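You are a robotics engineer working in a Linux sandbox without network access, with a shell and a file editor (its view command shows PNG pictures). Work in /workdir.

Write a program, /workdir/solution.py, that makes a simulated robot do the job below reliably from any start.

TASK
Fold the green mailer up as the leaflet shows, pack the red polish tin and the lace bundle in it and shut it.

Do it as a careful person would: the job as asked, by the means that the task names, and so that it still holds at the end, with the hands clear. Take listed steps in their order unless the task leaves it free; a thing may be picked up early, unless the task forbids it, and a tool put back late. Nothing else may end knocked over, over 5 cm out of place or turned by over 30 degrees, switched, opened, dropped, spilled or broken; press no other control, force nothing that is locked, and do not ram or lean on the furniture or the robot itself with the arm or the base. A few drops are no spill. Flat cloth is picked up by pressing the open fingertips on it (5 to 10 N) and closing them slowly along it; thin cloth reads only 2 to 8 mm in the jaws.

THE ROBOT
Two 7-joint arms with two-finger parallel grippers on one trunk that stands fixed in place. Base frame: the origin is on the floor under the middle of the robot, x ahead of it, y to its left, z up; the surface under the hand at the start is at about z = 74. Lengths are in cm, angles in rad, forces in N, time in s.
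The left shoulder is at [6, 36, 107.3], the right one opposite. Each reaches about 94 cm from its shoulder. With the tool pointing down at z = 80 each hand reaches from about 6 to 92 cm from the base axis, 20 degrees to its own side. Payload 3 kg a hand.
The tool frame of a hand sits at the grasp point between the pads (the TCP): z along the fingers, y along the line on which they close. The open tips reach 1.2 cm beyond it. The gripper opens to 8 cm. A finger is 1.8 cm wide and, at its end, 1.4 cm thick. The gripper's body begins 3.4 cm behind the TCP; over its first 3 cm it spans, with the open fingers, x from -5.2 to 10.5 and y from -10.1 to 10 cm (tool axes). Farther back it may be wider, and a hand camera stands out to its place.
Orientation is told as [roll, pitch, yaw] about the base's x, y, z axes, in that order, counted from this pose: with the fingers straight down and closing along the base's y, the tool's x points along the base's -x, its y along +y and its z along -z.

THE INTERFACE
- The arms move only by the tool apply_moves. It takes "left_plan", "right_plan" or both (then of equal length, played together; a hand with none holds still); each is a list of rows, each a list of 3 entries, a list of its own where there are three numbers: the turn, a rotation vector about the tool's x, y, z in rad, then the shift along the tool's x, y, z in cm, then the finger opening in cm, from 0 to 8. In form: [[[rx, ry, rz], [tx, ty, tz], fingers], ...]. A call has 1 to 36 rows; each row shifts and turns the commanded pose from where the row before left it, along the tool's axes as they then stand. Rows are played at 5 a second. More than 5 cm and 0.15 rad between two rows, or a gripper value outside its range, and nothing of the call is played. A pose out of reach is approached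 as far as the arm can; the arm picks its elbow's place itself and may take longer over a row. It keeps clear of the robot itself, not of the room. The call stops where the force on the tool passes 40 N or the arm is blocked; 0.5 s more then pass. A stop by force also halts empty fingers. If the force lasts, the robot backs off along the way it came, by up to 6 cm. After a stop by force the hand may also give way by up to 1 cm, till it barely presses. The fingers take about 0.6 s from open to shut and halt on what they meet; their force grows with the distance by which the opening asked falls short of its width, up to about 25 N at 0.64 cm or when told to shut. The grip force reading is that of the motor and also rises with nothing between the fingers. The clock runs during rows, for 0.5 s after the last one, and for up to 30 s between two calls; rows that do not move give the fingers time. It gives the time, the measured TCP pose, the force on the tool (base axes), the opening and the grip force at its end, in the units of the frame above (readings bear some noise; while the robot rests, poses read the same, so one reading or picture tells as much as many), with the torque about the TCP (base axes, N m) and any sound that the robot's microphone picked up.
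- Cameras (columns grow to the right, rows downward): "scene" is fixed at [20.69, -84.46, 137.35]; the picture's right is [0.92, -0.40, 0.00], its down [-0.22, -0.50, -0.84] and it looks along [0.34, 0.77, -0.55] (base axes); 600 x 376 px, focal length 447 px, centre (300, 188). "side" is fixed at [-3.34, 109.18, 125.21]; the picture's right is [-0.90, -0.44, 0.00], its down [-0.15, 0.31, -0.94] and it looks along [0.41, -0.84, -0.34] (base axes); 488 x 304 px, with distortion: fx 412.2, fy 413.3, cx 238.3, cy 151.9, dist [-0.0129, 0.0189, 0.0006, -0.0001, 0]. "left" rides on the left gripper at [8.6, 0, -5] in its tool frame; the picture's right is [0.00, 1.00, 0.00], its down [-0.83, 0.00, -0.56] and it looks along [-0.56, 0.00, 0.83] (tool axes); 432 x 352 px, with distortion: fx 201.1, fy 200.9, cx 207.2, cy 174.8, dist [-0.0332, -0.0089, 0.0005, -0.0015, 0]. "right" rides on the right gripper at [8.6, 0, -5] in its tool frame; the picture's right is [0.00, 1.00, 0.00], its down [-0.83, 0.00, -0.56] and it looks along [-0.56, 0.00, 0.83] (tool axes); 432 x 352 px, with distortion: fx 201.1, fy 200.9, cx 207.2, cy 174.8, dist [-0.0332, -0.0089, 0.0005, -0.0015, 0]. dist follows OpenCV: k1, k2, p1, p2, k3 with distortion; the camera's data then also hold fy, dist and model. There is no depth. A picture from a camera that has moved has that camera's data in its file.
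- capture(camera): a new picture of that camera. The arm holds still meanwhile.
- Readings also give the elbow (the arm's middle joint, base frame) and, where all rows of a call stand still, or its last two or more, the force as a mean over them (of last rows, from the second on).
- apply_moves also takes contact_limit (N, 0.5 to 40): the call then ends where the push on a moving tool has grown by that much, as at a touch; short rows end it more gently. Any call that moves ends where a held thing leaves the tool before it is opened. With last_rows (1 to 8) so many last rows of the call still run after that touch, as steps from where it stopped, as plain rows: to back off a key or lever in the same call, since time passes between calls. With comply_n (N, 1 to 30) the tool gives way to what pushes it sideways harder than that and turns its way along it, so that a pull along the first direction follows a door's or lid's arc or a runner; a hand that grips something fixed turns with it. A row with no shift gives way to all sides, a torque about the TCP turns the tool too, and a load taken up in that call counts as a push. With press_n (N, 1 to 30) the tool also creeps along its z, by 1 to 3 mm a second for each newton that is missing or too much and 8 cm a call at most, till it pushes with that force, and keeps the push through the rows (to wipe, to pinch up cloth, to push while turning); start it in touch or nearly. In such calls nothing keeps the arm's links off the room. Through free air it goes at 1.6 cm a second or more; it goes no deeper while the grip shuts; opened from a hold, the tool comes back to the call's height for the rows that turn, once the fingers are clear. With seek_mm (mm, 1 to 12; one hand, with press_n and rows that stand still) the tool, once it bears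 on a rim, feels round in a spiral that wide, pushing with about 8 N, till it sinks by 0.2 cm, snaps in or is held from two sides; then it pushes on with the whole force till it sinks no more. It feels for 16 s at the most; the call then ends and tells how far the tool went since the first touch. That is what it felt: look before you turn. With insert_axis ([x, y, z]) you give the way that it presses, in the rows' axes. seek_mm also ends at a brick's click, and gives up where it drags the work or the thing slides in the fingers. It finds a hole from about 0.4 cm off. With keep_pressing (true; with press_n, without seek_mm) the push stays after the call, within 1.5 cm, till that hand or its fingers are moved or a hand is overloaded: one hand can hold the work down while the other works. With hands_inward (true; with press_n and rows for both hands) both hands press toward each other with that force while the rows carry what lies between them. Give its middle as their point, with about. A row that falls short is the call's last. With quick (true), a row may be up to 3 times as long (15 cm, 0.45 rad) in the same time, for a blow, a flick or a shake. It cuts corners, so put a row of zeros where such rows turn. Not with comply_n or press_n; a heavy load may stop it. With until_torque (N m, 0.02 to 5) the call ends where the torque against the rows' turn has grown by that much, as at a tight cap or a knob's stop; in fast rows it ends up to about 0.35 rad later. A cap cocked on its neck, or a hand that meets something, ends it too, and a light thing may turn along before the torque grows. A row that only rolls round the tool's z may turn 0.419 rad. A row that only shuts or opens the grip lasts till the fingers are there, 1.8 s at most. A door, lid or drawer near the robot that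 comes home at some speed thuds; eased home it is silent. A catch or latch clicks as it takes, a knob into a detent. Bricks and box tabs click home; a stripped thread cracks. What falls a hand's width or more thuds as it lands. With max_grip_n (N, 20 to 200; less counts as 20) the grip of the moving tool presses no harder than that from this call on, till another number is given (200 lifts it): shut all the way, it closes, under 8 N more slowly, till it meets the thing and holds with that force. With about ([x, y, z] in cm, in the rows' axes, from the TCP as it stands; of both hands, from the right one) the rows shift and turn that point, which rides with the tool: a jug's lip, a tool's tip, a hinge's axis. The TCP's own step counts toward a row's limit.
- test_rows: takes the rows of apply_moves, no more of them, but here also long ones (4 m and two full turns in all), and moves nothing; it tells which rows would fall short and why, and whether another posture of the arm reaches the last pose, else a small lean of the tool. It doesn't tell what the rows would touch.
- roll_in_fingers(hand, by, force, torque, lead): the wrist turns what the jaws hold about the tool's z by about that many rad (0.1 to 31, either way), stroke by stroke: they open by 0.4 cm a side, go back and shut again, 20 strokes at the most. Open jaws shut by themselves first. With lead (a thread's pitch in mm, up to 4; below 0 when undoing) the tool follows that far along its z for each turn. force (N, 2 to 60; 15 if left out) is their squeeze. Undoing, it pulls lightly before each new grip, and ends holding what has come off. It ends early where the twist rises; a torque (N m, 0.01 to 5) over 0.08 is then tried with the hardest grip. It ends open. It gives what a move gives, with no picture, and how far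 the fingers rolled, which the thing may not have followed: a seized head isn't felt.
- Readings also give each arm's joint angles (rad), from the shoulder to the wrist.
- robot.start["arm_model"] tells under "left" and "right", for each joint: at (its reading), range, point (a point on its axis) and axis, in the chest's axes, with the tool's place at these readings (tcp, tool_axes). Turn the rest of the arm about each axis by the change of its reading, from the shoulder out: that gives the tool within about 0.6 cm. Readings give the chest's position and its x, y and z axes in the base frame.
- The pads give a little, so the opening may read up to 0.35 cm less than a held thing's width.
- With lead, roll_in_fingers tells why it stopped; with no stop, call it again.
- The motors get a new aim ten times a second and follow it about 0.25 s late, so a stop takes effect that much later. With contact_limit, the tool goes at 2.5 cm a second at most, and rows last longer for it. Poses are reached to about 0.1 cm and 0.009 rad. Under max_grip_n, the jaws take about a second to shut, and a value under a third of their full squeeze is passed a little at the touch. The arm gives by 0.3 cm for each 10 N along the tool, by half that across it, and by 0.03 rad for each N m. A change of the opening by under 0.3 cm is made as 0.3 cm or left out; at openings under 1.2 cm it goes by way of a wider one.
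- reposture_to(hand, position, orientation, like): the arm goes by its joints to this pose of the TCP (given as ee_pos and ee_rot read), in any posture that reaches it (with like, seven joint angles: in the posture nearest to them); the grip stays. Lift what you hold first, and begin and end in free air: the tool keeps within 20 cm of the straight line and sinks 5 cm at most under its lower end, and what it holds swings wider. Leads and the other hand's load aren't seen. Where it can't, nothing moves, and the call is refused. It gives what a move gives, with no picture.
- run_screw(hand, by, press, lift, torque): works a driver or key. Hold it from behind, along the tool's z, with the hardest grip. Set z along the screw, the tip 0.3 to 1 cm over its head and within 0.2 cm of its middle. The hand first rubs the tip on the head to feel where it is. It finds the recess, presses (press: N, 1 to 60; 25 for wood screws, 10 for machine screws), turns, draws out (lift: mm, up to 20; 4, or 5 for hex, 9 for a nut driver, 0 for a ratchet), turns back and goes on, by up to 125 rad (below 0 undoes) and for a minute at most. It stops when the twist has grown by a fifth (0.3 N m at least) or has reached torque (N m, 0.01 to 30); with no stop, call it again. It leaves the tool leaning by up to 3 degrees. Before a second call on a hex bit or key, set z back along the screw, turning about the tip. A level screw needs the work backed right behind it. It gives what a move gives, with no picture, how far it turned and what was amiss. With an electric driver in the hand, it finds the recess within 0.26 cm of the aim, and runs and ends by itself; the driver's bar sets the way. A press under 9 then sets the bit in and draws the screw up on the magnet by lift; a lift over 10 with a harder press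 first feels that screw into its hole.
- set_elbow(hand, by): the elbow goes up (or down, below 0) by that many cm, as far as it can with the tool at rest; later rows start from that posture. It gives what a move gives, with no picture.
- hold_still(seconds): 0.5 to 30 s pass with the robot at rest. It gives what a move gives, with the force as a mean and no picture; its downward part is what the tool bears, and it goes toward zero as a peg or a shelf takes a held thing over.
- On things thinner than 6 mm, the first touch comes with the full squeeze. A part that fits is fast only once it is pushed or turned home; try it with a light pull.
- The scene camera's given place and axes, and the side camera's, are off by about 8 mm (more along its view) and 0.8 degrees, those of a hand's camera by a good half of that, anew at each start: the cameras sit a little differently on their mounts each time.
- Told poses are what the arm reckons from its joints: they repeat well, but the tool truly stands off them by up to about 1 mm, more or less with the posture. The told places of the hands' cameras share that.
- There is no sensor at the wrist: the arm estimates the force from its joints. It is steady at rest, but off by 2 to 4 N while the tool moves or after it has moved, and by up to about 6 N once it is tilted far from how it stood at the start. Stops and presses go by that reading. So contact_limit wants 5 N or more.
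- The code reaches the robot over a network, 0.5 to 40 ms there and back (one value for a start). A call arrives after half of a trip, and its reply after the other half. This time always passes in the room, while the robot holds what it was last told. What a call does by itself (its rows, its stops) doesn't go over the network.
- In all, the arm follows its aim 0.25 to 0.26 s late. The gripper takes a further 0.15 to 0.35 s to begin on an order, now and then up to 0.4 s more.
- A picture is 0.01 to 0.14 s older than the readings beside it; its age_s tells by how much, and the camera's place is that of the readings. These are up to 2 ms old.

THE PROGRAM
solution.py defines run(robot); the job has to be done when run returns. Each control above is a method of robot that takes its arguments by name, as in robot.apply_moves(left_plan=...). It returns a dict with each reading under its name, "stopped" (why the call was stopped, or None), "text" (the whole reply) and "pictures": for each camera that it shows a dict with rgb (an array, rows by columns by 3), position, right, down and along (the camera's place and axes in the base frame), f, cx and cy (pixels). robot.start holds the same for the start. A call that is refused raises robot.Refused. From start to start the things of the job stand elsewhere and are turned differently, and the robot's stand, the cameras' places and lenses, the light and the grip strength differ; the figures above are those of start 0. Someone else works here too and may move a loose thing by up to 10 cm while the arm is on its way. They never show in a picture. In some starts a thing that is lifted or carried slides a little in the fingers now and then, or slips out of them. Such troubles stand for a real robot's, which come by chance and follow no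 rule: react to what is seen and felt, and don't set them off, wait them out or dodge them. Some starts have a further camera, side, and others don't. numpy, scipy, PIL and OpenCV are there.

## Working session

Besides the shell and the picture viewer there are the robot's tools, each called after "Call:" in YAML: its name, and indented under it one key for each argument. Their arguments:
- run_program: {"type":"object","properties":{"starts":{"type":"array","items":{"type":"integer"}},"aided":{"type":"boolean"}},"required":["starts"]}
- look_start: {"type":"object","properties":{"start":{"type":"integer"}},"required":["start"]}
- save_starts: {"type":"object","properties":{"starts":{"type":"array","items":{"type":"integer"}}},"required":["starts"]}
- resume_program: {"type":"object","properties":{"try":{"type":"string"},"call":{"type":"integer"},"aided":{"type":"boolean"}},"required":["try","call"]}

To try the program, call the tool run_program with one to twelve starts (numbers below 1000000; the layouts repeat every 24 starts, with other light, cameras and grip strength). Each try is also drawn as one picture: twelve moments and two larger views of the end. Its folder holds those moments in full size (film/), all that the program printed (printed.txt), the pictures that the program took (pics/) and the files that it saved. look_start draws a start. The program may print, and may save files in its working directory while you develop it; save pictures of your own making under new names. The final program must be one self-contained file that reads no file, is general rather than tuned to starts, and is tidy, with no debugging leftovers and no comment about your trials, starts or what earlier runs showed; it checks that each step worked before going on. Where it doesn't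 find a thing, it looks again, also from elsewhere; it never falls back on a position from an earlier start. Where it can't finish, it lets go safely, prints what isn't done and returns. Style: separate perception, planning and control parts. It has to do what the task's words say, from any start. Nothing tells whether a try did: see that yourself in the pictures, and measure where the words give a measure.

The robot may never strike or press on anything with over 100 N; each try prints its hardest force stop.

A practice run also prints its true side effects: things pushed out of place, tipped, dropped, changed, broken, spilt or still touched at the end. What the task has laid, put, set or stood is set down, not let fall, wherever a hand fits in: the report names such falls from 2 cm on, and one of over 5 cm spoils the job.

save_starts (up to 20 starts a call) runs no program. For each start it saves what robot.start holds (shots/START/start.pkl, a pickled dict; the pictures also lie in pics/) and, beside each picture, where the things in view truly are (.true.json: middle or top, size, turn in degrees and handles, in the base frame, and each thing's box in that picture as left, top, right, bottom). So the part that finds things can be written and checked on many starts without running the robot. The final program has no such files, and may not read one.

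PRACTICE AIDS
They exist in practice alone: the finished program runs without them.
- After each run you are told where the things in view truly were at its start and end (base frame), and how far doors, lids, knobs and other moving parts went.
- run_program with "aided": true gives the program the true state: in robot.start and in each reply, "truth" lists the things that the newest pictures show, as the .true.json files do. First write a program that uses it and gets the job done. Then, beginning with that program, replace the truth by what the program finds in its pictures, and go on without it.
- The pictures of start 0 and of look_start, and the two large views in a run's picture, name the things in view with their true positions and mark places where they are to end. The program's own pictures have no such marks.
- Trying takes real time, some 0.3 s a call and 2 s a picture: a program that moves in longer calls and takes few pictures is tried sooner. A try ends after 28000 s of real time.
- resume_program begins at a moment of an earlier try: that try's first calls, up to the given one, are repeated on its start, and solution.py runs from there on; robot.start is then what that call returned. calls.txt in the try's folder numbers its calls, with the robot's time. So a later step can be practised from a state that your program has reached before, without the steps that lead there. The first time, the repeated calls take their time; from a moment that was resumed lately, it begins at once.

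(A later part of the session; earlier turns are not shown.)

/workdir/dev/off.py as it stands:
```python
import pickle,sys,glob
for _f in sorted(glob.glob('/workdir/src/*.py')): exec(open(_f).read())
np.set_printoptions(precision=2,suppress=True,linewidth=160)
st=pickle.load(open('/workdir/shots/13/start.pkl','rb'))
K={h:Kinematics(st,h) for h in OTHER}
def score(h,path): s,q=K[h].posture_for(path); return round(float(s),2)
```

```bash
cd /workdir; cat dev/dbg.py; cat dev/steps.py | head -150; cat dev/last.sh; tail -40 solution.py
```

```text
# ---- dev only
import builtins, traceback
np.set_printoptions(precision=2, suppress=True, linewidth=170)
_log=open('log.txt','w')
def print(*a): builtins.print(*a,file=_log,flush=True)
_P={'front wall':(None,(-5.65,0),(0,1),(-8.77,0)),'back wall':(None,(5.65,0),(0,-1),(8.8,0)),
 'lid':('back wall',(11.95,0),(0,-1),(17.45,0)),'tuck flap':('lid',(22.92,0),(0,-1),(25.72,0))}
for _n,_s in (('left',1),('right',-1)):
    _P.update({_n+' front ear':('front wall',(-8.87,9.49*_s),(_s,0),(-8.66,12*_s)),_n+' back ear':('back wall',(8.87,9.49*_s),(_s,0),(8.66,12*_s)),
      _n+' outer wall':(None,(0,9.83*_s),(_s,0),(0,12.98*_s)),_n+' wall top':(_n+' outer wall',(0,16.12*_s),(_s,0),(0,16.48*_s)),
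      _n+' inner wall':(_n+' wall top',(0,16.8*_s),(_s,0),(0,19.915*_s)),_n+' lid wing':('lid',(17.26,8.72*_s),(_s,0),(17.48,11.03*_s))})
def _ab(k): return ''.join(w[0] for w in k.split()) if ' ' in k else k
class Dbg:
    """truth helper"""
    def __init__(s,H): s.H=H; s.T={}; s.a={}; s.M=None
    def look(s,tag=None,cams=('scene',)):
        fresh={}
        for c in cams:
            try: rep=s.H.robot.capture(camera=c)
            except s.H.robot.Refused: continue
            for t in rep.get('truth') or []: fresh[t['name'].replace('green mailer ','')]=t
        s.T.update(fresh); a={_ab(k):t['now'] for k,t in fresh.items() if 'now' in t}; s.a.update(a)
        m=fresh.get('green mailer')
        if m:
            th=[]
            for k,t in fresh.items():
                if k in('front wall','back wall','lid','tuck flap'): th.append(np.degrees(np.arctan2(t['axis'][1],t['axis'][0]))-(90 if k=='front wall' else -90))
            s.M=Frame((*m['centre'][:2],74.),m['yaw']+90)
            A=[(0,0)];B=[m['centre'][:2]]
            for k in('front wall','back wall','left outer wall','right outer wall'):
                if k in fresh: A.append(_P[k][1]); B.append(fresh[k]['pivot'][:2])
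            if len(A)>2 and m['tilt']<2:
                A=np.array(A);B=np.array(B); x=A-A.mean(0); c=B-B.mean(0)
                th=np.degrees(np.arctan2((x[:,0]*c[:,1]-x[:,1]*c[:,0]).sum(),(x*c).sum())); th=s.M.heading+np.clip(wrap(th-s.M.heading),-.5,.5)
                s.M=Frame((*(B.mean(0)-yaw(th)[:2,:2]@A.mean(0)),74.),th)
        if tag is not None:
            print(tag,'|',' '.join('%s=%.0f'%(k,v) for k,v in sorted(a.items()) if abs(v)>1.6),'|',('%.1f %.1f z%.1f yaw%.0f tilt%d'%(*m['centre'],m['yaw']+90,m['tilt'])) if m else '?','|',
              *['%s%s/%.2f'%(h[0].upper(),(s.M.rot.T@s.H.force(h)).round().astype(int),s.H.opening(h)) for h in OTHER],'t%.0f'%s.H.state['time_s'])
            builtins.print(repr(dict(tag=str(tag),a=s.a,o=s.M.origin.tolist(),yaw=s.M.heading,**{h:(s.H.measured(h).p.tolist(),s.H.measured(h).rot.tolist(),s.H.opening(h)) for h in OTHER})),file=open('states.txt','a'))
        return s.M
def guarded(f):
    def run(robot):
        try: f(robot)
        except Exception: print(traceback.format_exc()[-700:])
    return run
def resumed(robot,**openings):
    H=Hands(robot)
    for h,g in openings.items(): H.aim[h]=H.aim[h].opened(g)
    return H,Dbg(H)

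def make_handle(H,D,s,G,cam=180,x=1):
    M=D.look('start'); me,ot=HAND_ON[s],HAND_ON[-s]
    hold=base_hold(M,x,-3*s,-90*s,15,5.6)
    H.fly(ot,[hold],100); H.move(ot,hold.raised(.7)); H.tare(ot); H.move(ot,hold,.2); H.press(ot,14)
    C=Crease(M,90*s,ROLL,-s*x,cam); grip=C.pinch(4.6,55)
    H.fly(me,[C.at(6.8,1,3),grip,M.carried(grip,G)],100); H.move(me,C.at(6.8,1,3)); H.tare(me); H.move(me,C.at(6.8,-.05,2.6),.25)
    H.move(me,C.at(5.65,-.05,2.6),.2); H.move(me,[C.at(5.6,.6,2.6),C.at(5.45,1.5,2.6)],.4)
    m=H.measured(me); y=s*M.local(m.p+m.rot@pad(m.rot,8,M.heading+90*s))[1]
    H.move(me,[C.at(6.5,1.5,2.6),C.at(6.5,-.05,2.6)],.5); M2=D.look('down'); print('pad',y,'edge',s*M.local(M2.world((x,s*22.8,0)))[1])
    C.box=M=M2; H.press(ot,20); H.move(me,C.at(5.82,-.05,2.6),.2); D.look('pushed')
    H.move(me,[C.at(5.82-h*h/22,h,2.6+h*3) for h in (.5,1,1.5,2,2.5,3)],.5); D.look('up3')
    H.move(me,[C.at(4.6,3.8,20),C.at(3.8,4.5,28),C.pad(5.7,55,35)],.6); D.look('up')
    H.move(me,C.closing(4.6,55),1); M=D.look('gripped'); grip=H.aim[me]
    H.rise(ot,100)
    H.move(me,[M.carried(grip.raised(.4),M.toward(G,f)) for f in (0,.25,.5,.75,1)],1.5,4); H.move(me,H.aim[me].raised(-.4)); return D.look('dragged')

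def front_wall(H,D,s):
    M=D.look(); me,ot=HAND_ON[-s],HAND_ON[s]; grip=H.aim[ot]
    C=Crease(M,180,BASE_X,5.5*s,-90*s); under=lambda g: C.at(4.25,1.6,40,g); out=C.at(7.8,1.6,40)
    H.fly(me,[out,under(8)]+[C.pinch(4.35,t) for t in (55,90,122)],95); H.move(me,out); H.tare(me)
    H.move(ot,tilted(M,grip,180,11.9,8).raised(7),1); D.look('tilted'); print(M.local(D.T['front wall']['centre']))
    H.move(me,under(8),1); low=tilted(M,grip,180,11.9,6).raised(4.2); H.move(ot,low,.7); D.look('propped'); print(M.local(D.T['front wall']['centre']))
    H.move(me,[under(g) for g in (7,6,5,4,3,2.4,1.8,1.8,1.8)]); D.look('caught'); print(M.local(D.T['front wall']['centre']))
    low=low.opened(6); H.move(ot,[low]*3+[low.backed(5),low.backed(5).shifted(M.rot@(0,8*s,8))],2); D.look('freed'); print(M.local(D.T['front wall']['centre']))
    p=C.pinch(4.35,57).raised(.4); H.move(me,p.opened(1.8),.7); H.move(me,[p]*4); D.look('pinched'); print(M.local(D.T['front wall']['pivot']))
    H.move(me,[C.pinch(4.35,t) for t in (60,68,76,84,90)]); M2=D.look(90);  print(M.local(D.T['front wall']['pivot']))
    H.move(me,[C.pinch(4.2,t) for t in (98,106,114,122)]); D.look(122);  print(M.local(D.T['front wall']['pivot']))
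    H.move(me,[C.pinch(4.35,t) for t in (114,106,98,90,82,74,68)]); p=C.pinch(4.35,68,4); H.move(me,[p,p,p,p.backed(5)]); return D.look('front done')

def held(H,me,ot,n,path,step,turn=7):
    for p in path:
        for _ in range(3):
            why=H.play({me:p},step,turn)
            if not why: break
            print('   STOP',why[:90]); H.press(ot,n); p=p[-1:]

def back_wall(H,D):
    M=D.look(); me,ot=LEFT,RIGHT
    rot=lean(0,4)@down(180); hold=M.pose((-.5,-5.3,.3-lowest_tip(rot,5.6)),rot,5.6)
    H.fly(ot,[hold],90); H.move(ot,hold.raised(.7)); H.tare(ot); H.move(ot,hold,.2); H.press(ot,14)
    C=Crease(M,0,BASE_X,-5,90); L=FLAP_TIP-BASE_X
    stroke=lambda:[C.pad(L-.1,t,22,8,-.3) for t in range(7,68,6)]+[C.pad(L-1.5,t,max(0,90-t)) for t in range(73,140,6)]
    H.fly(me,[C.at(L+.8,1,3)]+stroke(),95); H.move(me,C.at(L+.8,1,3)); H.tare(me); H.move(me,C.at(L+.8,-.05,2.6),.25)
    H.move(me,C.at(L-.35,-.05,2.6),.2); H.move(me,[C.at(L-.4,.6,2.6),C.at(L-.45,1.6,2.6)],.4,3); D.look('lift'); H.press(ot,17)
    held(H,me,ot,17,[[C.pad(L-.4,t,2.6) for t in range(6,46,3)]],1.25); D.look(45)
    H.move(me,[C.pad(L-.3,39,2.6),C.pad(L+1,31,2.6),C.pad(L+2,7,22,8,-.3)],2); M=C.box=D.look('dropped'); st=stroke()
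    hold2=base_hold(M,0,-15,-90,18,7)
    H.fly(ot,[hold2],87); H.move(ot,hold2.raised(.7)); H.tare(ot); H.move(ot,hold2,.2); H.press(ot,15)
    for i in range(0,len(st),4): held(H,me,ot,15,[st[i:i+4]],1.5); D.look(7+6*i+18)
    H.move(me,[C.pad(L-1.5,t,max(0,90-t)) for t in range(133,66,-6)]); H.move(me,H.aim[me].backed(5)); D.look('back released'); H.move(ot,H.aim[ot].backed(8)); return D.look('back done')

def ear_path(M,e,s):
    rot=lean(90*s,56)@down(-90*s); gs=(8,8,8,6,4,3) if e>0 else (2,)*6
    pts=((9.5,15.8,6.8),(9.5,13.3,3.4),(4.6,13.2,3.3),(3,12.2,3.3),(1.9,10.6,3.5),(1.5,8.4,3.6))
    P=[M.pose((e*x,s*y,z),rot,g,pad(rot,1,90-90*e)*(1,g,1)) for (x,y,z),g in zip(pts,gs)]
    return P

def hold_base(H,M,ot,x,y,n=14,g=6,h=TRAVEL):
    hold=base_hold(M,x,y,180,0 if x<-1 else -4,g)
    H.fly(ot,[hold],h); H.move(ot,hold.raised(.7)); H.tare(ot); H.move(ot,hold,.2); H.press(ot,n)

def ears(H,D,s):
    M=D.look('ears',('scene','left','right')); me,ot=HAND_ON[s],HAND_ON[-s]
    H.park(me); hold_base(H,M,ot,-2,-4.5*s)
    for e in (1,-1):
        P=ear_path(M,e,s)
        if e>0: H.fly(me,P+ear_path(M,-1,s)); H.tare(me)
        H.move(me,P[:2],2)
        for p in P[2:]: held(H,me,ot,14,[[p]],.8); D.look(e,('scene',me))
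        H.move(me,P[-1].backed(7).raised(2),2); D.look('free',('scene',me))
        if e>0: H.move(me,ear_path(M,-1,s)[0].raised(1))
    H.rise(ot,92)


class Side(Crease):
    def __init__(s,M,side,x,cam): Crease.__init__(s,M,90*side,BASE_Y,-side*x,cam)
    def inner(s,a,d,g=0):
        p=polar(polar(polar((0,AXIS),6.29,a),.68,a+d/2),4.6,a+d); return s.at(*p,90-a-d,0,0).opened(g)
    def hook(s,a,d,g):
        p=polar(polar(polar((0,AXIS),6.29,a),.68,a+d/2),4.6,a+d-2); return s.at(*p,90-a-d,g,0)
    def near(s,out,up,g,roll=0):
        """inner pad tip on the point"""
        return s.at(out+g*cos(roll),up-g*sin(roll),roll,g)

def front_hold(M,s,y=6,pitch=10): 
    C=Crease(M,180,BASE_X,y*s,-90*s); return lambda t,g=0: C.pinch(4.35,t,g).pitched(pitch)

def take_front(H,D,s,y=6,pitch=10):
    M=D.look('take',('scene','left','right')); ot=HAND_ON[-s]; F=front_hold(M,s,y,pitch)
    H.fly(ot,[F(60,4).backed(5),F(60),F(90)]); H.move(ot,F(60,4).backed(5)); H.tare(ot); H.move(ot,F(60,4),1.5); H.move(ot,[F(60,1.5)]*3+[F(60)]*4); D.look('front held'); return M,F

def raise_side(H,D,M,F,s,end,tilt=7,x=0,cam=180):
    me,ot=HAND_ON[s],HAND_ON[-s]; C=Side(M,s,x,cam)
    hook=[C.pad(r,t,38) for r,t in ((11,14),(10.8,22),(10.6,30),(10.4,38))]; up=[C.inner(a,d) for a,d in ((38,18),(50,14),(62,10),(74,6),(86,0),(98,-8),(110,-16)) if a<end]+[C.inner(end,min(0,(90-end)*.8))]
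    H.fly(me,[C.at(15,1.6,38)]+hook+up); H.move(me,C.at(15,1.6,38)); H.tare(me)
    if tilt: H.move(ot,tilted(M,F(60),90*s,-BASE_Y,tilt),1,3); D.look('tilted')
    H.move(me,C.at(11,1.6,38),1)
    if tilt: H.move(ot,F(60),1,3); D.look('propped')
    H.move(me,hook,1); D.look('hooked')
    H.move(me,[C.hook(38,18,g) for g in (8,6.5,5,3.5,2,1.5,1.5)]+[C.inner(38,18)]*3,1); D.look('pinched')
    for p in up[1:]: H.move(me,p,.8,5); D.look('raise',('scene',))
    return C

def lid_hold(M,s):
    """pinch on the lid's upper corner on side s"""
    C=Crease(M,0,BASE_X,7.9*s,-90*s)
    return lambda t,l,g=0: C.at(*polar(polar((0,AXIS),6.3,t),10.1,t+l),90-t-l,0,0).opened(g).pitched(-45)

def roller(M,s):
    def P(x,y,z,roll,psi=0,g=8):
        rot=yaw(-psi*s)@lean(180,roll)@down(90*s)
        return M.pose((x,y*s,z),rot,g,pad(rot,g,-psi*s))
    return P
ROLL1=((-3,19,9.5,25),(-3,9.5,9.5,25),(-3,6.8,8.8,25),(-3,5.4,7.5,25),(1.45,5.4,7.5,25),(1.6,5.4,5.6,22),(1.7,5.9,4.4,20),(1.7,7.0,4.4,20),(1.7,7.6,4.4,20))

def presser(M,y):
    """closed finger ends on the back wall/lid at radius r, angle t"""
    def P(r,t,g=0):
        roll=np.clip(160-t,0,42); rot=lean(0,roll)@down(90); o,z=polar((0,AXIS),r,t)
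        return M.pose((BASE_X+o+.15*sin(t),y,z-.15*cos(t)),rot,g,pad(rot,g+2.8,180))
    return P

def back_wall(H,D,top=163):
    M=D.look(); me,ot=LEFT,RIGHT
    hold_base(H,M,ot,-2,-5.3,g=5.6,h=90)
    C=Crease(M,0,BASE_X,-5,90); L=FLAP_TIP-BASE_X
    H.fly(me,[C.at(L+.8,1,3),C.pad(L,85,5)],95); H.move(me,C.at(L+.8,1,3)); H.tare(me); H.move(me,C.at(L+.8,-.05,2.6),.25)
    H.move(me,C.at(L-.35,-.05,2.6),.2); H.move(me,[C.at(L-.4,.6,2.6),C.at(L-.45,1.6,2.6)],.4,3); D.look('lift'); H.press(ot,17)
    held(H,me,ot,17,[[C.pad(L-.4,t,2.6) for t in range(6,46,3)]],1.25); D.look(45)
    H.move(me,[C.pad(L-.3,39,2.6),C.pad(L+1,31,2.6),C.pad(L+2,7,22,8,-.3)],2); M=C.box=D.look('dropped')
    st=[C.pad(L-.1,t,22,8,-.3) for t in range(7,68,6)]+[C.pad(L-1.5,t,max(0,90-t)) for t in range(73,122,6)]
    hold=base_hold(M,0,-18.6,-90,15,7)
    H.fly(ot,[hold],88); H.move(ot,hold.raised(.7)); H.tare(ot); H.move(ot,hold,.2); H.press(ot,16)
    for i in range(0,len(st),5): held(H,me,ot,16,[st[i:i+5]],1.5); D.look(7+6*i+24)
    H.move(me,[C.pad(L-1.5,t,max(0,90-t)) for t in range(115,62,-6)]+[C.pad(L+1.5,66,25),C.pad(L+1.5,66,25).opened(0)]); M=D.look('free')
    P=presser(M,-3); t0=D.a['bw']+D.a['lid']*.7-8
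    H.move(me,[P(L+2,t0),P(L-1.5,t0)]); D.look('under')
    held(H,me,ot,16,[[P(L-1.8,t) for t in list(np.arange(t0,130,6))+[132]]],2); D.look(132)
    H.move(me,[P(r,132) for r in (17,12,8,5.2)],1.2); D.look('slid')
    for t in range(137,top+10,5):
        why=H.play({me:[P(5.2,t)]},.25); D.look(t)
        if why or D.a['bw']>top: print(why); break
    H.move(me,[P(5.2,t) for t in range(t,125,-8)],.7); p=H.aim[me]; H.move(me,[p.shifted(M.rot@(3,0,1)),p.shifted(M.rot@(10,0,3))],1.5); D.look('released',('scene','left','right'))
    H.move(ot,H.aim[ot].backed(8)); return D.look('back done')
#!/bin/bash
for d in $(ls -d /workdir/runs/* | tail -${1:-1}); do echo $d calls $(tail -1 $d/calls.txt | cut -d' ' -f1); tail -5 $d/printed.txt; f=$(find $d -name log.txt); [ -n "$f" ] && cat $f; done
    H.move(me,[N(2.55,1.5),N(2.6)]+[N(2.6)]*6,.3); snd(H,me); D.look('shut',cams); H.tare(me)
    push(28)
    H.move(me,N(2.2),.3); H.move(me,[N(2.2,3)]*4); D.look('loose',cams); push(26); D.look('seated',cams)
    H.move(me,[H.aim[me].raised(6)],1); D.look('eased',cams)

def inner(C,r,phi,a=0,top=20,g=0):
    """pinch of the inner wall that points at phi"""
    return C.at(*polar(polar(polar((0,AXIS),6.29,a),.68,a+top),r,phi),90-phi,0,0).opened(g)
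def face(d,rho,top=22):
    return polar(polar(polar((0,6.44),.68,90+top),rho,90+d),.15,d)
def span(C,near,far):
    o,z=far[0]-near[0],near[1]-far[1]; return C.at(*far,np.degrees(np.arctan2(z,o)),np.hypot(o,z))
def side2(H,D,s,tilt=8,pivot=22.8,x=-1,top=108):
    M=D.look('side'); me,ot=HAND_ON[s],HAND_ON[-s]; C=Side(M,s,x); cams=('scene',me); grip=H.aim[ot]; r=5.1
    hook=[C.at(15,1.6,38),C.at(11,1.6,38)]
    pinch=inner(C,r,55,3); tip=polar((6.9,.7),r-TIP,53)
    close=[C.at(10.2,2.5,37,6.5)]+[C.at(*tip,35,g) for g in (4.5,3,1.5,1.5)]+[pinch]*3
    fold=[inner(C,r,64,2),inner(C,r-.2,73,1)]+[inner(C,r-1,t,0,17) for t in (82,90,98,top)]
    lift=[inner(C,r-.2,p,a,t) for a,p,t in ((0,92,15),(0,80,12),(15,82,8),(30,86,6),(45,91,5),(60,97,4),(75,104,4),(87,112,4))]
    far=polar(polar((0,AXIS),6.97,87),r-.2-TIP,112); p=face(66,2.8,17)
    bend=[C.at(*far,-22,g) for g in (1.5,3,5)]+[C.at(*face(d,rho,t),ro,5) for d,rho,t,ro in ((25,3,8,5),(48,2.8,12,22),(66,2.8,17,35))]
    n=face(73,2,19)
    T=[C.at(*p,35,g) for g in (4,3,2,1,0,0,0)]+[C.near(*face(70,2.4,18),0,20),C.near(*n,0,5)]+[C.near(*n,g,5) for g in (2,4,6,7,7,7)]+[span(C,n,f) for f in ((4.2,5.2),(2.4,5.2),(.7,5.3))]
    K=[span(C,face(d,rho,t),(w,z)) for d,rho,t,w,z in ((90,2.8,22,.4,5.3),(110,3.3,24,.3,5),(130,3.8,26,.25,4.5),(145,4.2,30,.2,3.5),(158,4.3,40,.2,2.95),(168,4.1,50,.2,2.85))]
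    H.fly(me,hook+close+fold+lift+bend+T+K,88); H.move(me,hook[0]); H.tare(me)
    H.move(ot,tilted(M,grip,90*s,-pivot,tilt),1,3); H.move(me,hook[1],1); H.move(ot,grip,1,3); D.look('propped')
    H.move(me,close,1); D.look('pinched',cams)
    H.move(me,fold,1); D.look('prefold',cams)
    H.move(me,lift,1.5); D.look('lifted',cams)
    H.move(me,bend[:3],1); D.look('opened',cams); H.move(me,bend[3:],.7); D.look('bent',cams)
    H.move(me,T[:7],.7); D.look('closed',cams)
    H.move(me,T[7:9],.5); D.look('level',cams)
    H.move(me,T[9:15],.7); D.look('wide',cams)
    H.move(me,T[15:],.7); D.look('astride',cams)
    for p in K: H.move(me,[p]*2,.4); D.look('roll',cams)
    return C
@guarded
def run(robot):
    H,D=resumed(robot,left=0,right=0)
    C=side2(H,D,-1,11,9.98,top=106); lock(H,D,-1,C)
```

```bash
cd /workdir; cat src/c_arm.py; cat dev/geo.py; cat dev/sd.py; cat dev/mont.py; ls runs | tail -10; tail -30 runs/064_start13/calls.txt
```

```text
# ============================================================================ planning: arms

class Kinematics:
    """One arm, from the model that the robot tells at the start."""

    def __init__(self, start, hand):
        model = start["arm_model"][hand]
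        axes, chest = np.array(start["chest axes"]).T, np.array(start["chest position"])
        self.zero, self.limits = np.array(model["at"]), np.array(model["range"])
        self.points = np.array(model["point"]) @ axes.T + chest
        self.axes = np.array(model["axis"]) @ axes.T
        self.axes /= np.linalg.norm(self.axes, axis=1)[:, None]
        self.tcp, self.tool = axes @ model["tcp"] + chest, axes @ np.array(model["tool_axes"]).T
        self.side = 1.0 if hand == LEFT else -1.0

    def forward(self, q):
        rot, shift, points, axes = np.eye(3), np.zeros(3), [], []
        turns = Rotation.from_rotvec(self.axes * (q - self.zero)[:, None]).as_matrix()
        for turn, point, axis in zip(turns, self.points, self.axes):
            points.append(rot @ point + shift)
            axes.append(rot @ axis)
            shift, rot = shift + rot @ (point - turn @ point), rot @ turn
        return rot @ self.tcp + shift, rot @ self.tool, np.array(points), np.array(axes)

    def solve(self, pose, q, rounds=8, swivel=None):
        """Least joint motion from q to the pose; with swivel, the elbow is drawn that far out."""
        for i in range(rounds):
            p, rot, points, axes = self.forward(q)
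            error = np.r_[(pose.p - p) / 30.0, rotvec(pose.rot @ rot.T)]
            steering = swivel is not None and i < rounds - 6
            if np.linalg.norm(error) < 1e-3 and not steering:
                break
            jac = np.vstack([np.cross(axes, p - points).T / 30.0, axes.T])
            inverse = jac.T @ np.linalg.inv(jac @ jac.T + 1e-3 * np.eye(6))
            step = inverse @ error
            if steering:
                step += (np.eye(7) - inverse @ jac)[:, 2] * (swivel - q[2])
            q = np.clip(q + step * min(1.0, 0.5 / (np.abs(step).max() + 1e-9)), *self.limits.T)
        return q, np.linalg.norm(error), points

    def ease(self, q, points):
        """How far a posture is from joint limits, singular wrists and a low or inward elbow."""
        limit = np.minimum(q - self.limits[:, 0], self.limits[:, 1] - q).min()
        elbow = points[3] - points[0]
        return min(limit + 0.25, 0.8 * q[5], (elbow[2] + 10.0) / 25.0, (self.side * elbow[1] + 25.0) / 25.0)

    def follow(self, q, poses):
        """The worst ease along a path that is tracked from q, and the last posture."""
        worst = 9.0
        for pose in poses:
            q, error, points = self.solve(pose, q)
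            worst = min(worst, self.ease(q, points) if error < 4e-3 else -error)
            if worst < 0.0:
                break
        return worst, q

    def posture_for(self, path):
        """The best posture in which to begin a path, with its score (below 0: out of reach)."""
        poses = dense(path[0], path, 8.0, 20.0)
        best = (-9.0, None)
        for swivel in (1.1, 0.7, 0.2):
            for roll, twist in ((-1.0, -2.4), (-1.0, 0.6), (1.0, -0.8)):
                seed = np.array([0.2 - 0.5 * swivel, 0.4 + 0.6 * swivel, swivel, 2.0, roll * swivel, 1.1, twist])
                q, _, _ = self.solve(path[0], seed, 24, swivel)
                score = self.follow(q, poses)[0]
                if score > best[0] + 0.02:
                    best = (score, q)
            if best[0] > 0.6:
                break
        return best

import numpy as np, cv2
from scipy.spatial import ConvexHull
from scipy.spatial.transform import Rotation as Rot
R0=np.diag([-1.,1.,-1.])
def Rv(v,d): return Rot.from_rotvec(np.radians(d)*np.array(v,float)).as_matrix()
Rx=lambda d:Rv((1,0,0),d); Ry=lambda d:Rv((0,1,0),d); Rz=lambda d:Rv((0,0,1),d)
rect=lambda a,b,c,d:[(a,c),(b,c),(b,d),(a,d)]
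P={'base':(None,(0,0),(0,1),rect(-5.65,5.65,-9.83,9.83)),'fw':(None,(-5.65,0),(0,1),rect(-11.9,-5.65,-9.49,9.49)),'bw':(None,(5.65,0),(0,-1),rect(5.65,11.95,-9.49,9.49)),
 'lid':('bw',(11.95,0),(0,-1),rect(11.95,22.92,-8.72,8.72)),'tf':('lid',(22.92,0),(0,-1),[(22.92,-8.4),(27.5,-8.4),(28.5,-7),(28.5,7),(27.5,8.4),(22.92,8.4)])}
EAR=[(0,.3),(4.6,.3),(5,.7),(5,4.7),(2.6,6),(0,6.05)]
for n,s in (('l',1),('r',-1)):
    P[n+'fe']=('fw',(0,9.49*s),(s,0),[(-5.65-h,s*(9.49+a)) for a,h in EAR]); P[n+'be']=('bw',(0,9.49*s),(s,0),[(5.65+h,s*(9.49+a)) for a,h in EAR])
    P[n+'ow']=(None,(0,9.83*s),(s,0),rect(-5.55,5.55,9.83*s,16.12*s)); P[n+'wt']=(n+'ow',(0,16.12*s),(s,0),rect(-5.2,5.2,16.12*s,16.8*s))
    P[n+'iw']=(n+'wt',(0,16.8*s),(s,0),[(-5.2,16.8*s),(5.2,16.8*s),(5,22.8*s),(-5,22.8*s)])
    P[n+'lw']=('lid',(0,8.72*s),(s,0),[(x,y*s) for x,y in [(12.3,8.72),(12.7,10.2),(13.6,11.6),(15.2,13),(17.2,14.05),(20.6,14.05),(22.3,8.72)]])
def put(n,V,a):
    V=np.array(V,float)
    while n and n!='base':
        par,pv,ax,_=P[n]; pv=np.array([*pv,.15]); V=pv+(V-pv)@Rv((*ax,0),a.get(n,0)).T; n=par
    return V
def mailer(a): return {n:put(n,[(x,y,z) for x,y in P[n][3] for z in (0,.3)],a) for n in P}
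def box(x,y,z): return [(a,b,c) for a in x for b in y for c in z]
def hand(p,R,g,tag=''):
    S={}
    for n,s in (('f+',1),('f-',-1)):
        S[n]=[(x,s*(g/2+y),z) for x in (-.88,.88) for y,z in ((0,1.2),(1.4,1.2),(2.6,-2.2),(2.6,-3.4),(0,-3.4))]
    S['body']=box((-2.2,2.2),(-10.2,10.2),(-3.4,))+box((-3.2,3.2),(-10.2,10.2),(-7,-10.5))
    S['blk']=box((-5.2,0),(-1.6,1.6),(-4.3,-7.8)); S['cam']=box((8.1,10.5),(-1.3,1.3),(-3.8,-6.6)); S['brk']=box((2,9),(-1,1),(-6.5,-7.5))
    S['l7']=[(4.6*np.cos(t),4.6*np.sin(t),z) for t in np.arange(12)*np.pi/6 for z in (-10.5,-17)]
    S['l6']=[(5.5*np.cos(t),5.5*np.sin(t),z) for t in np.arange(12)*np.pi/6 for z in (-17,-28)]
    return {tag+n:np.array(V,float)@R.T+p for n,V in S.items()}
def dist(A,B):
    """separating-axis gap (negative: overlap)"""
    ha,hb=ConvexHull(A,qhull_options='QJ'),ConvexHull(B,qhull_options='QJ')
    def dirs(h,V):
        e=np.vstack([V[h.simplices[:,i]]-V[h.simplices[:,i-1]] for i in range(3)]); e/=np.linalg.norm(e,axis=1)[:,None]+1e-9
        e*=np.sign(e@[.61,.53,.59])[:,None]; return np.unique(e.round(2),axis=0)
    c=np.cross(dirs(ha,A)[:,None],dirs(hb,B)[None]).reshape(-1,3); N=np.vstack([ha.equations[:,:3],hb.equations[:,:3],c]); l=np.linalg.norm(N,axis=1); N=N[l>.05]/l[l>.05,None]
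    a,b=A@N.T,B@N.T; return np.maximum(a.min(0)-b.max(0),b.min(0)-a.max(0)).max()
def near(H,S,lim=1.,table=True):
    out=[]
    for h,A in H.items():
        if table and A[:,2].min()<lim: out.append((h,'table',round(A[:,2].min(),1)))
        for n,B in S.items():
            if max((A.min(0)-B.max(0)).max(),(B.min(0)-A.max(0)).max())<lim:
                d=dist(A,B)
                if d<lim: out.append((h,n,round(d,1)))
    return ' '.join('%s/%s:%.1f'%o for o in out)
def render(S,az,el,c=(0,0,8),w=50,n=360):
    d=-np.array([np.cos(np.radians(el))*np.cos(np.radians(az)),np.cos(np.radians(el))*np.sin(np.radians(az)),np.sin(np.radians(el))])
    r=np.array([-np.sin(np.radians(az)),np.cos(np.radians(az)),0]); u=np.cross(-d,r); m=int(n*.8)
    X,Y=np.meshgrid((np.arange(n)-n/2)*w/n,-(np.arange(m)-m/2)*w/n); O=np.array(c)+X[...,None]*r+Y[...,None]*u
    Z=np.full((m,n),1e9); I=np.full((m,n,3),235.); ID=np.zeros((m,n),int)
    for k,(name,V) in enumerate(S.items()):
        E=np.unique(ConvexHull(V).equations.round(4),axis=0); q=E[:,:3]@d; q=np.where(abs(q)<1e-6,1e-6,q); T=-(O@E[:,:3].T+E[:,3])/q
        t0=np.where(q<0,T,-1e9); f=t0.argmax(-1); t0=t0.max(-1); t1=np.where(q>0,T,1e9).min(-1); hit=(t0<t1)&(t0<Z)
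        col=(70,170,90) if name in P else (90,120,230) if name[0]=='L' else (230,110,90)
        sh=.55+.45*np.abs(E[:,:3]@(.5*u+.3*r-.8*d)); Z[hit]=t0[hit]; I[hit]=sh[f[hit]][:,None]*col; ID[hit]=k*99+f[hit]+1
    I[1:][ID[1:]!=ID[:-1]]*=.6; I[:,1:][ID[:,1:]!=ID[:,:-1]]*=.6
    return I.astype(np.uint8)
def show(scenes,views=((180,0),(90,0),(180,90),(215,30)),f='tmp/a.png',**k):
    cv2.imwrite(f,np.vstack([np.hstack([render(S,*v,**k) for v in views]) for S in scenes])[...,::-1])
def at(p,R,g,off=(0,0,1.2)): return (np.array(p,float)-R@np.array(off,float),R,g)
exec(open('/workdir/dev/off.py').read())
sys.path.insert(0,'/workdir/dev'); import geo
from functools import lru_cache
from scipy.spatial import ConvexHull
import itertools
O=Frame((0,0,0),0)
@lru_cache(None)
def hulls(g): return {n:np.unique(ConvexHull(V).equations.round(4),axis=0) for n,V in geo.hand(np.zeros(3),np.eye(3),g).items()}
@lru_cache(None)
def hpts(g):
    out=[]
    for n,V in geo.hand(np.zeros(3),np.eye(3),g).items():
        for a,b in itertools.combinations(V,2):
            if n in('l6','l7') and np.linalg.norm((a-b)[:2])>3: continue
            out+=[a+(b-a)*t for t in np.linspace(0,1,int(np.linalg.norm(a-b)/1.5)+2)]
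    return np.unique(np.array(out).round(1),axis=0)
def hand_pts(p): return hpts(round(p.opening*2)/2)@p.rot.T+p.p
@lru_cache(None)
def ppts(n):
    V=np.array(geo.P[n][3],float); out=[]
    for a,b in zip(V,np.roll(V,1,0)): out+=[a+(b-a)*t for t in np.linspace(0,1,int(np.linalg.norm(a-b)/.5)+2)]
    g=np.array([(x,y) for x in np.arange(V[:,0].min(),V[:,0].max(),1) for y in np.arange(V[:,1].min(),V[:,1].max(),1)])
    E=ConvexHull(V).equations; g=g[(g@E[:,:2].T+E[:,2]).max(1)<0]
    P=np.vstack([out,g]); return np.c_[P,np.full(len(P),.15)]
def card(a,skip=()): return {n:geo.put(n,ppts(n),a) for n in geo.P if n not in skip}
def gaps(p,S,parts=None):
    """{(part,name):gap}"""
    out={}; names=list(S); P=(np.vstack([S[n] for n in names])-p.p)@p.rot; cut=np.cumsum([0]+[len(S[n]) for n in names])[:-1]
    for h,E in hulls(round(p.opening*2)/2).items():
        if parts and h not in parts: continue
        d=np.minimum.reduceat((P@E[:,:3].T+E[:,3]).max(1),cut)
        for n,v in zip(names,d): out[h,n]=v-.15
    for h,V in geo.hand(p.p,p.rot,p.opening).items():
        if not parts or h in parts: out[h,'table']=V[:,2].min()
    return out
def say(G,lim=1.): return ' '.join('%s/%s:%.1f'%(*k,v) for k,v in sorted(G.items(),key=lambda x:x[1]) if v<lim)
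def scene(a,*poses):
    S=geo.mailer(a)
    for t,p in zip('LR',poses): S.update(geo.hand(p.p,p.rot,p.opening,t))
    return S
import sys,glob,cv2,numpy as np
# usage: mont.py run pattern... -> tmp/a.png ; patterns are pic names (prefix)
d=sorted(glob.glob('/workdir/runs/%s*'%sys.argv[1]))[-1]; fs=[f for p in sys.argv[2:] for f in sorted(glob.glob(d+'/pics/'+p+'*.png')+glob.glob(d+'/film/'+p+'*.png'))]
ims=[]
for f in fs:
    im=cv2.imread(f); im=cv2.resize(im,(int(im.shape[1]*300/im.shape[0]),300)); im=(255*(im/255.)**.75).astype(np.uint8); cv2.putText(im,f.split('/')[-1][:-4],(3,14),0,.5,(0,255,255)); ims.append(im)
rows=[];cur=[]
for im in ims:
    if sum(i.shape[1] for i in cur)+im.shape[1]>1480: rows.append(cur);cur=[]
    cur.append(im)
rows.append(cur); rows=[np.hstack(r) for r in rows]; W=max(r.shape[1] for r in rows)
cv2.imwrite('/workdir/tmp/a.png',np.vstack([np.pad(r,((0,0),(0,W-r.shape[1]),(0,0))) for r in rows]))
055_start13
056_start13
057_start13
058_start13
059_start13
060_start13
061_start13
062_start13
063_start13
064_start13
488 439.6 s apply_moves
489 439.6 s capture
490 439.6 s capture
491 440.6 s apply_moves
492 440.6 s capture
493 440.6 s capture
494 442.1 s apply_moves
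495 443.8 s apply_moves
496 443.8 s capture
497 443.8 s capture
498 445.1 s apply_moves
499 445.1 s capture
500 445.1 s capture
501 446.5 s apply_moves
502 446.5 s capture
503 446.5 s capture
504 447.8 s apply_moves
505 447.8 s capture
506 447.8 s capture
507 448.7 s apply_moves
508 448.7 s capture
509 448.7 s capture
510 449.6 s apply_moves
511 449.6 s capture
512 449.6 s capture
513 449.7 s capture
514 449.7 s capture
515 451.4 s apply_moves
516 451.4 s capture
517 451.4 s capture
```

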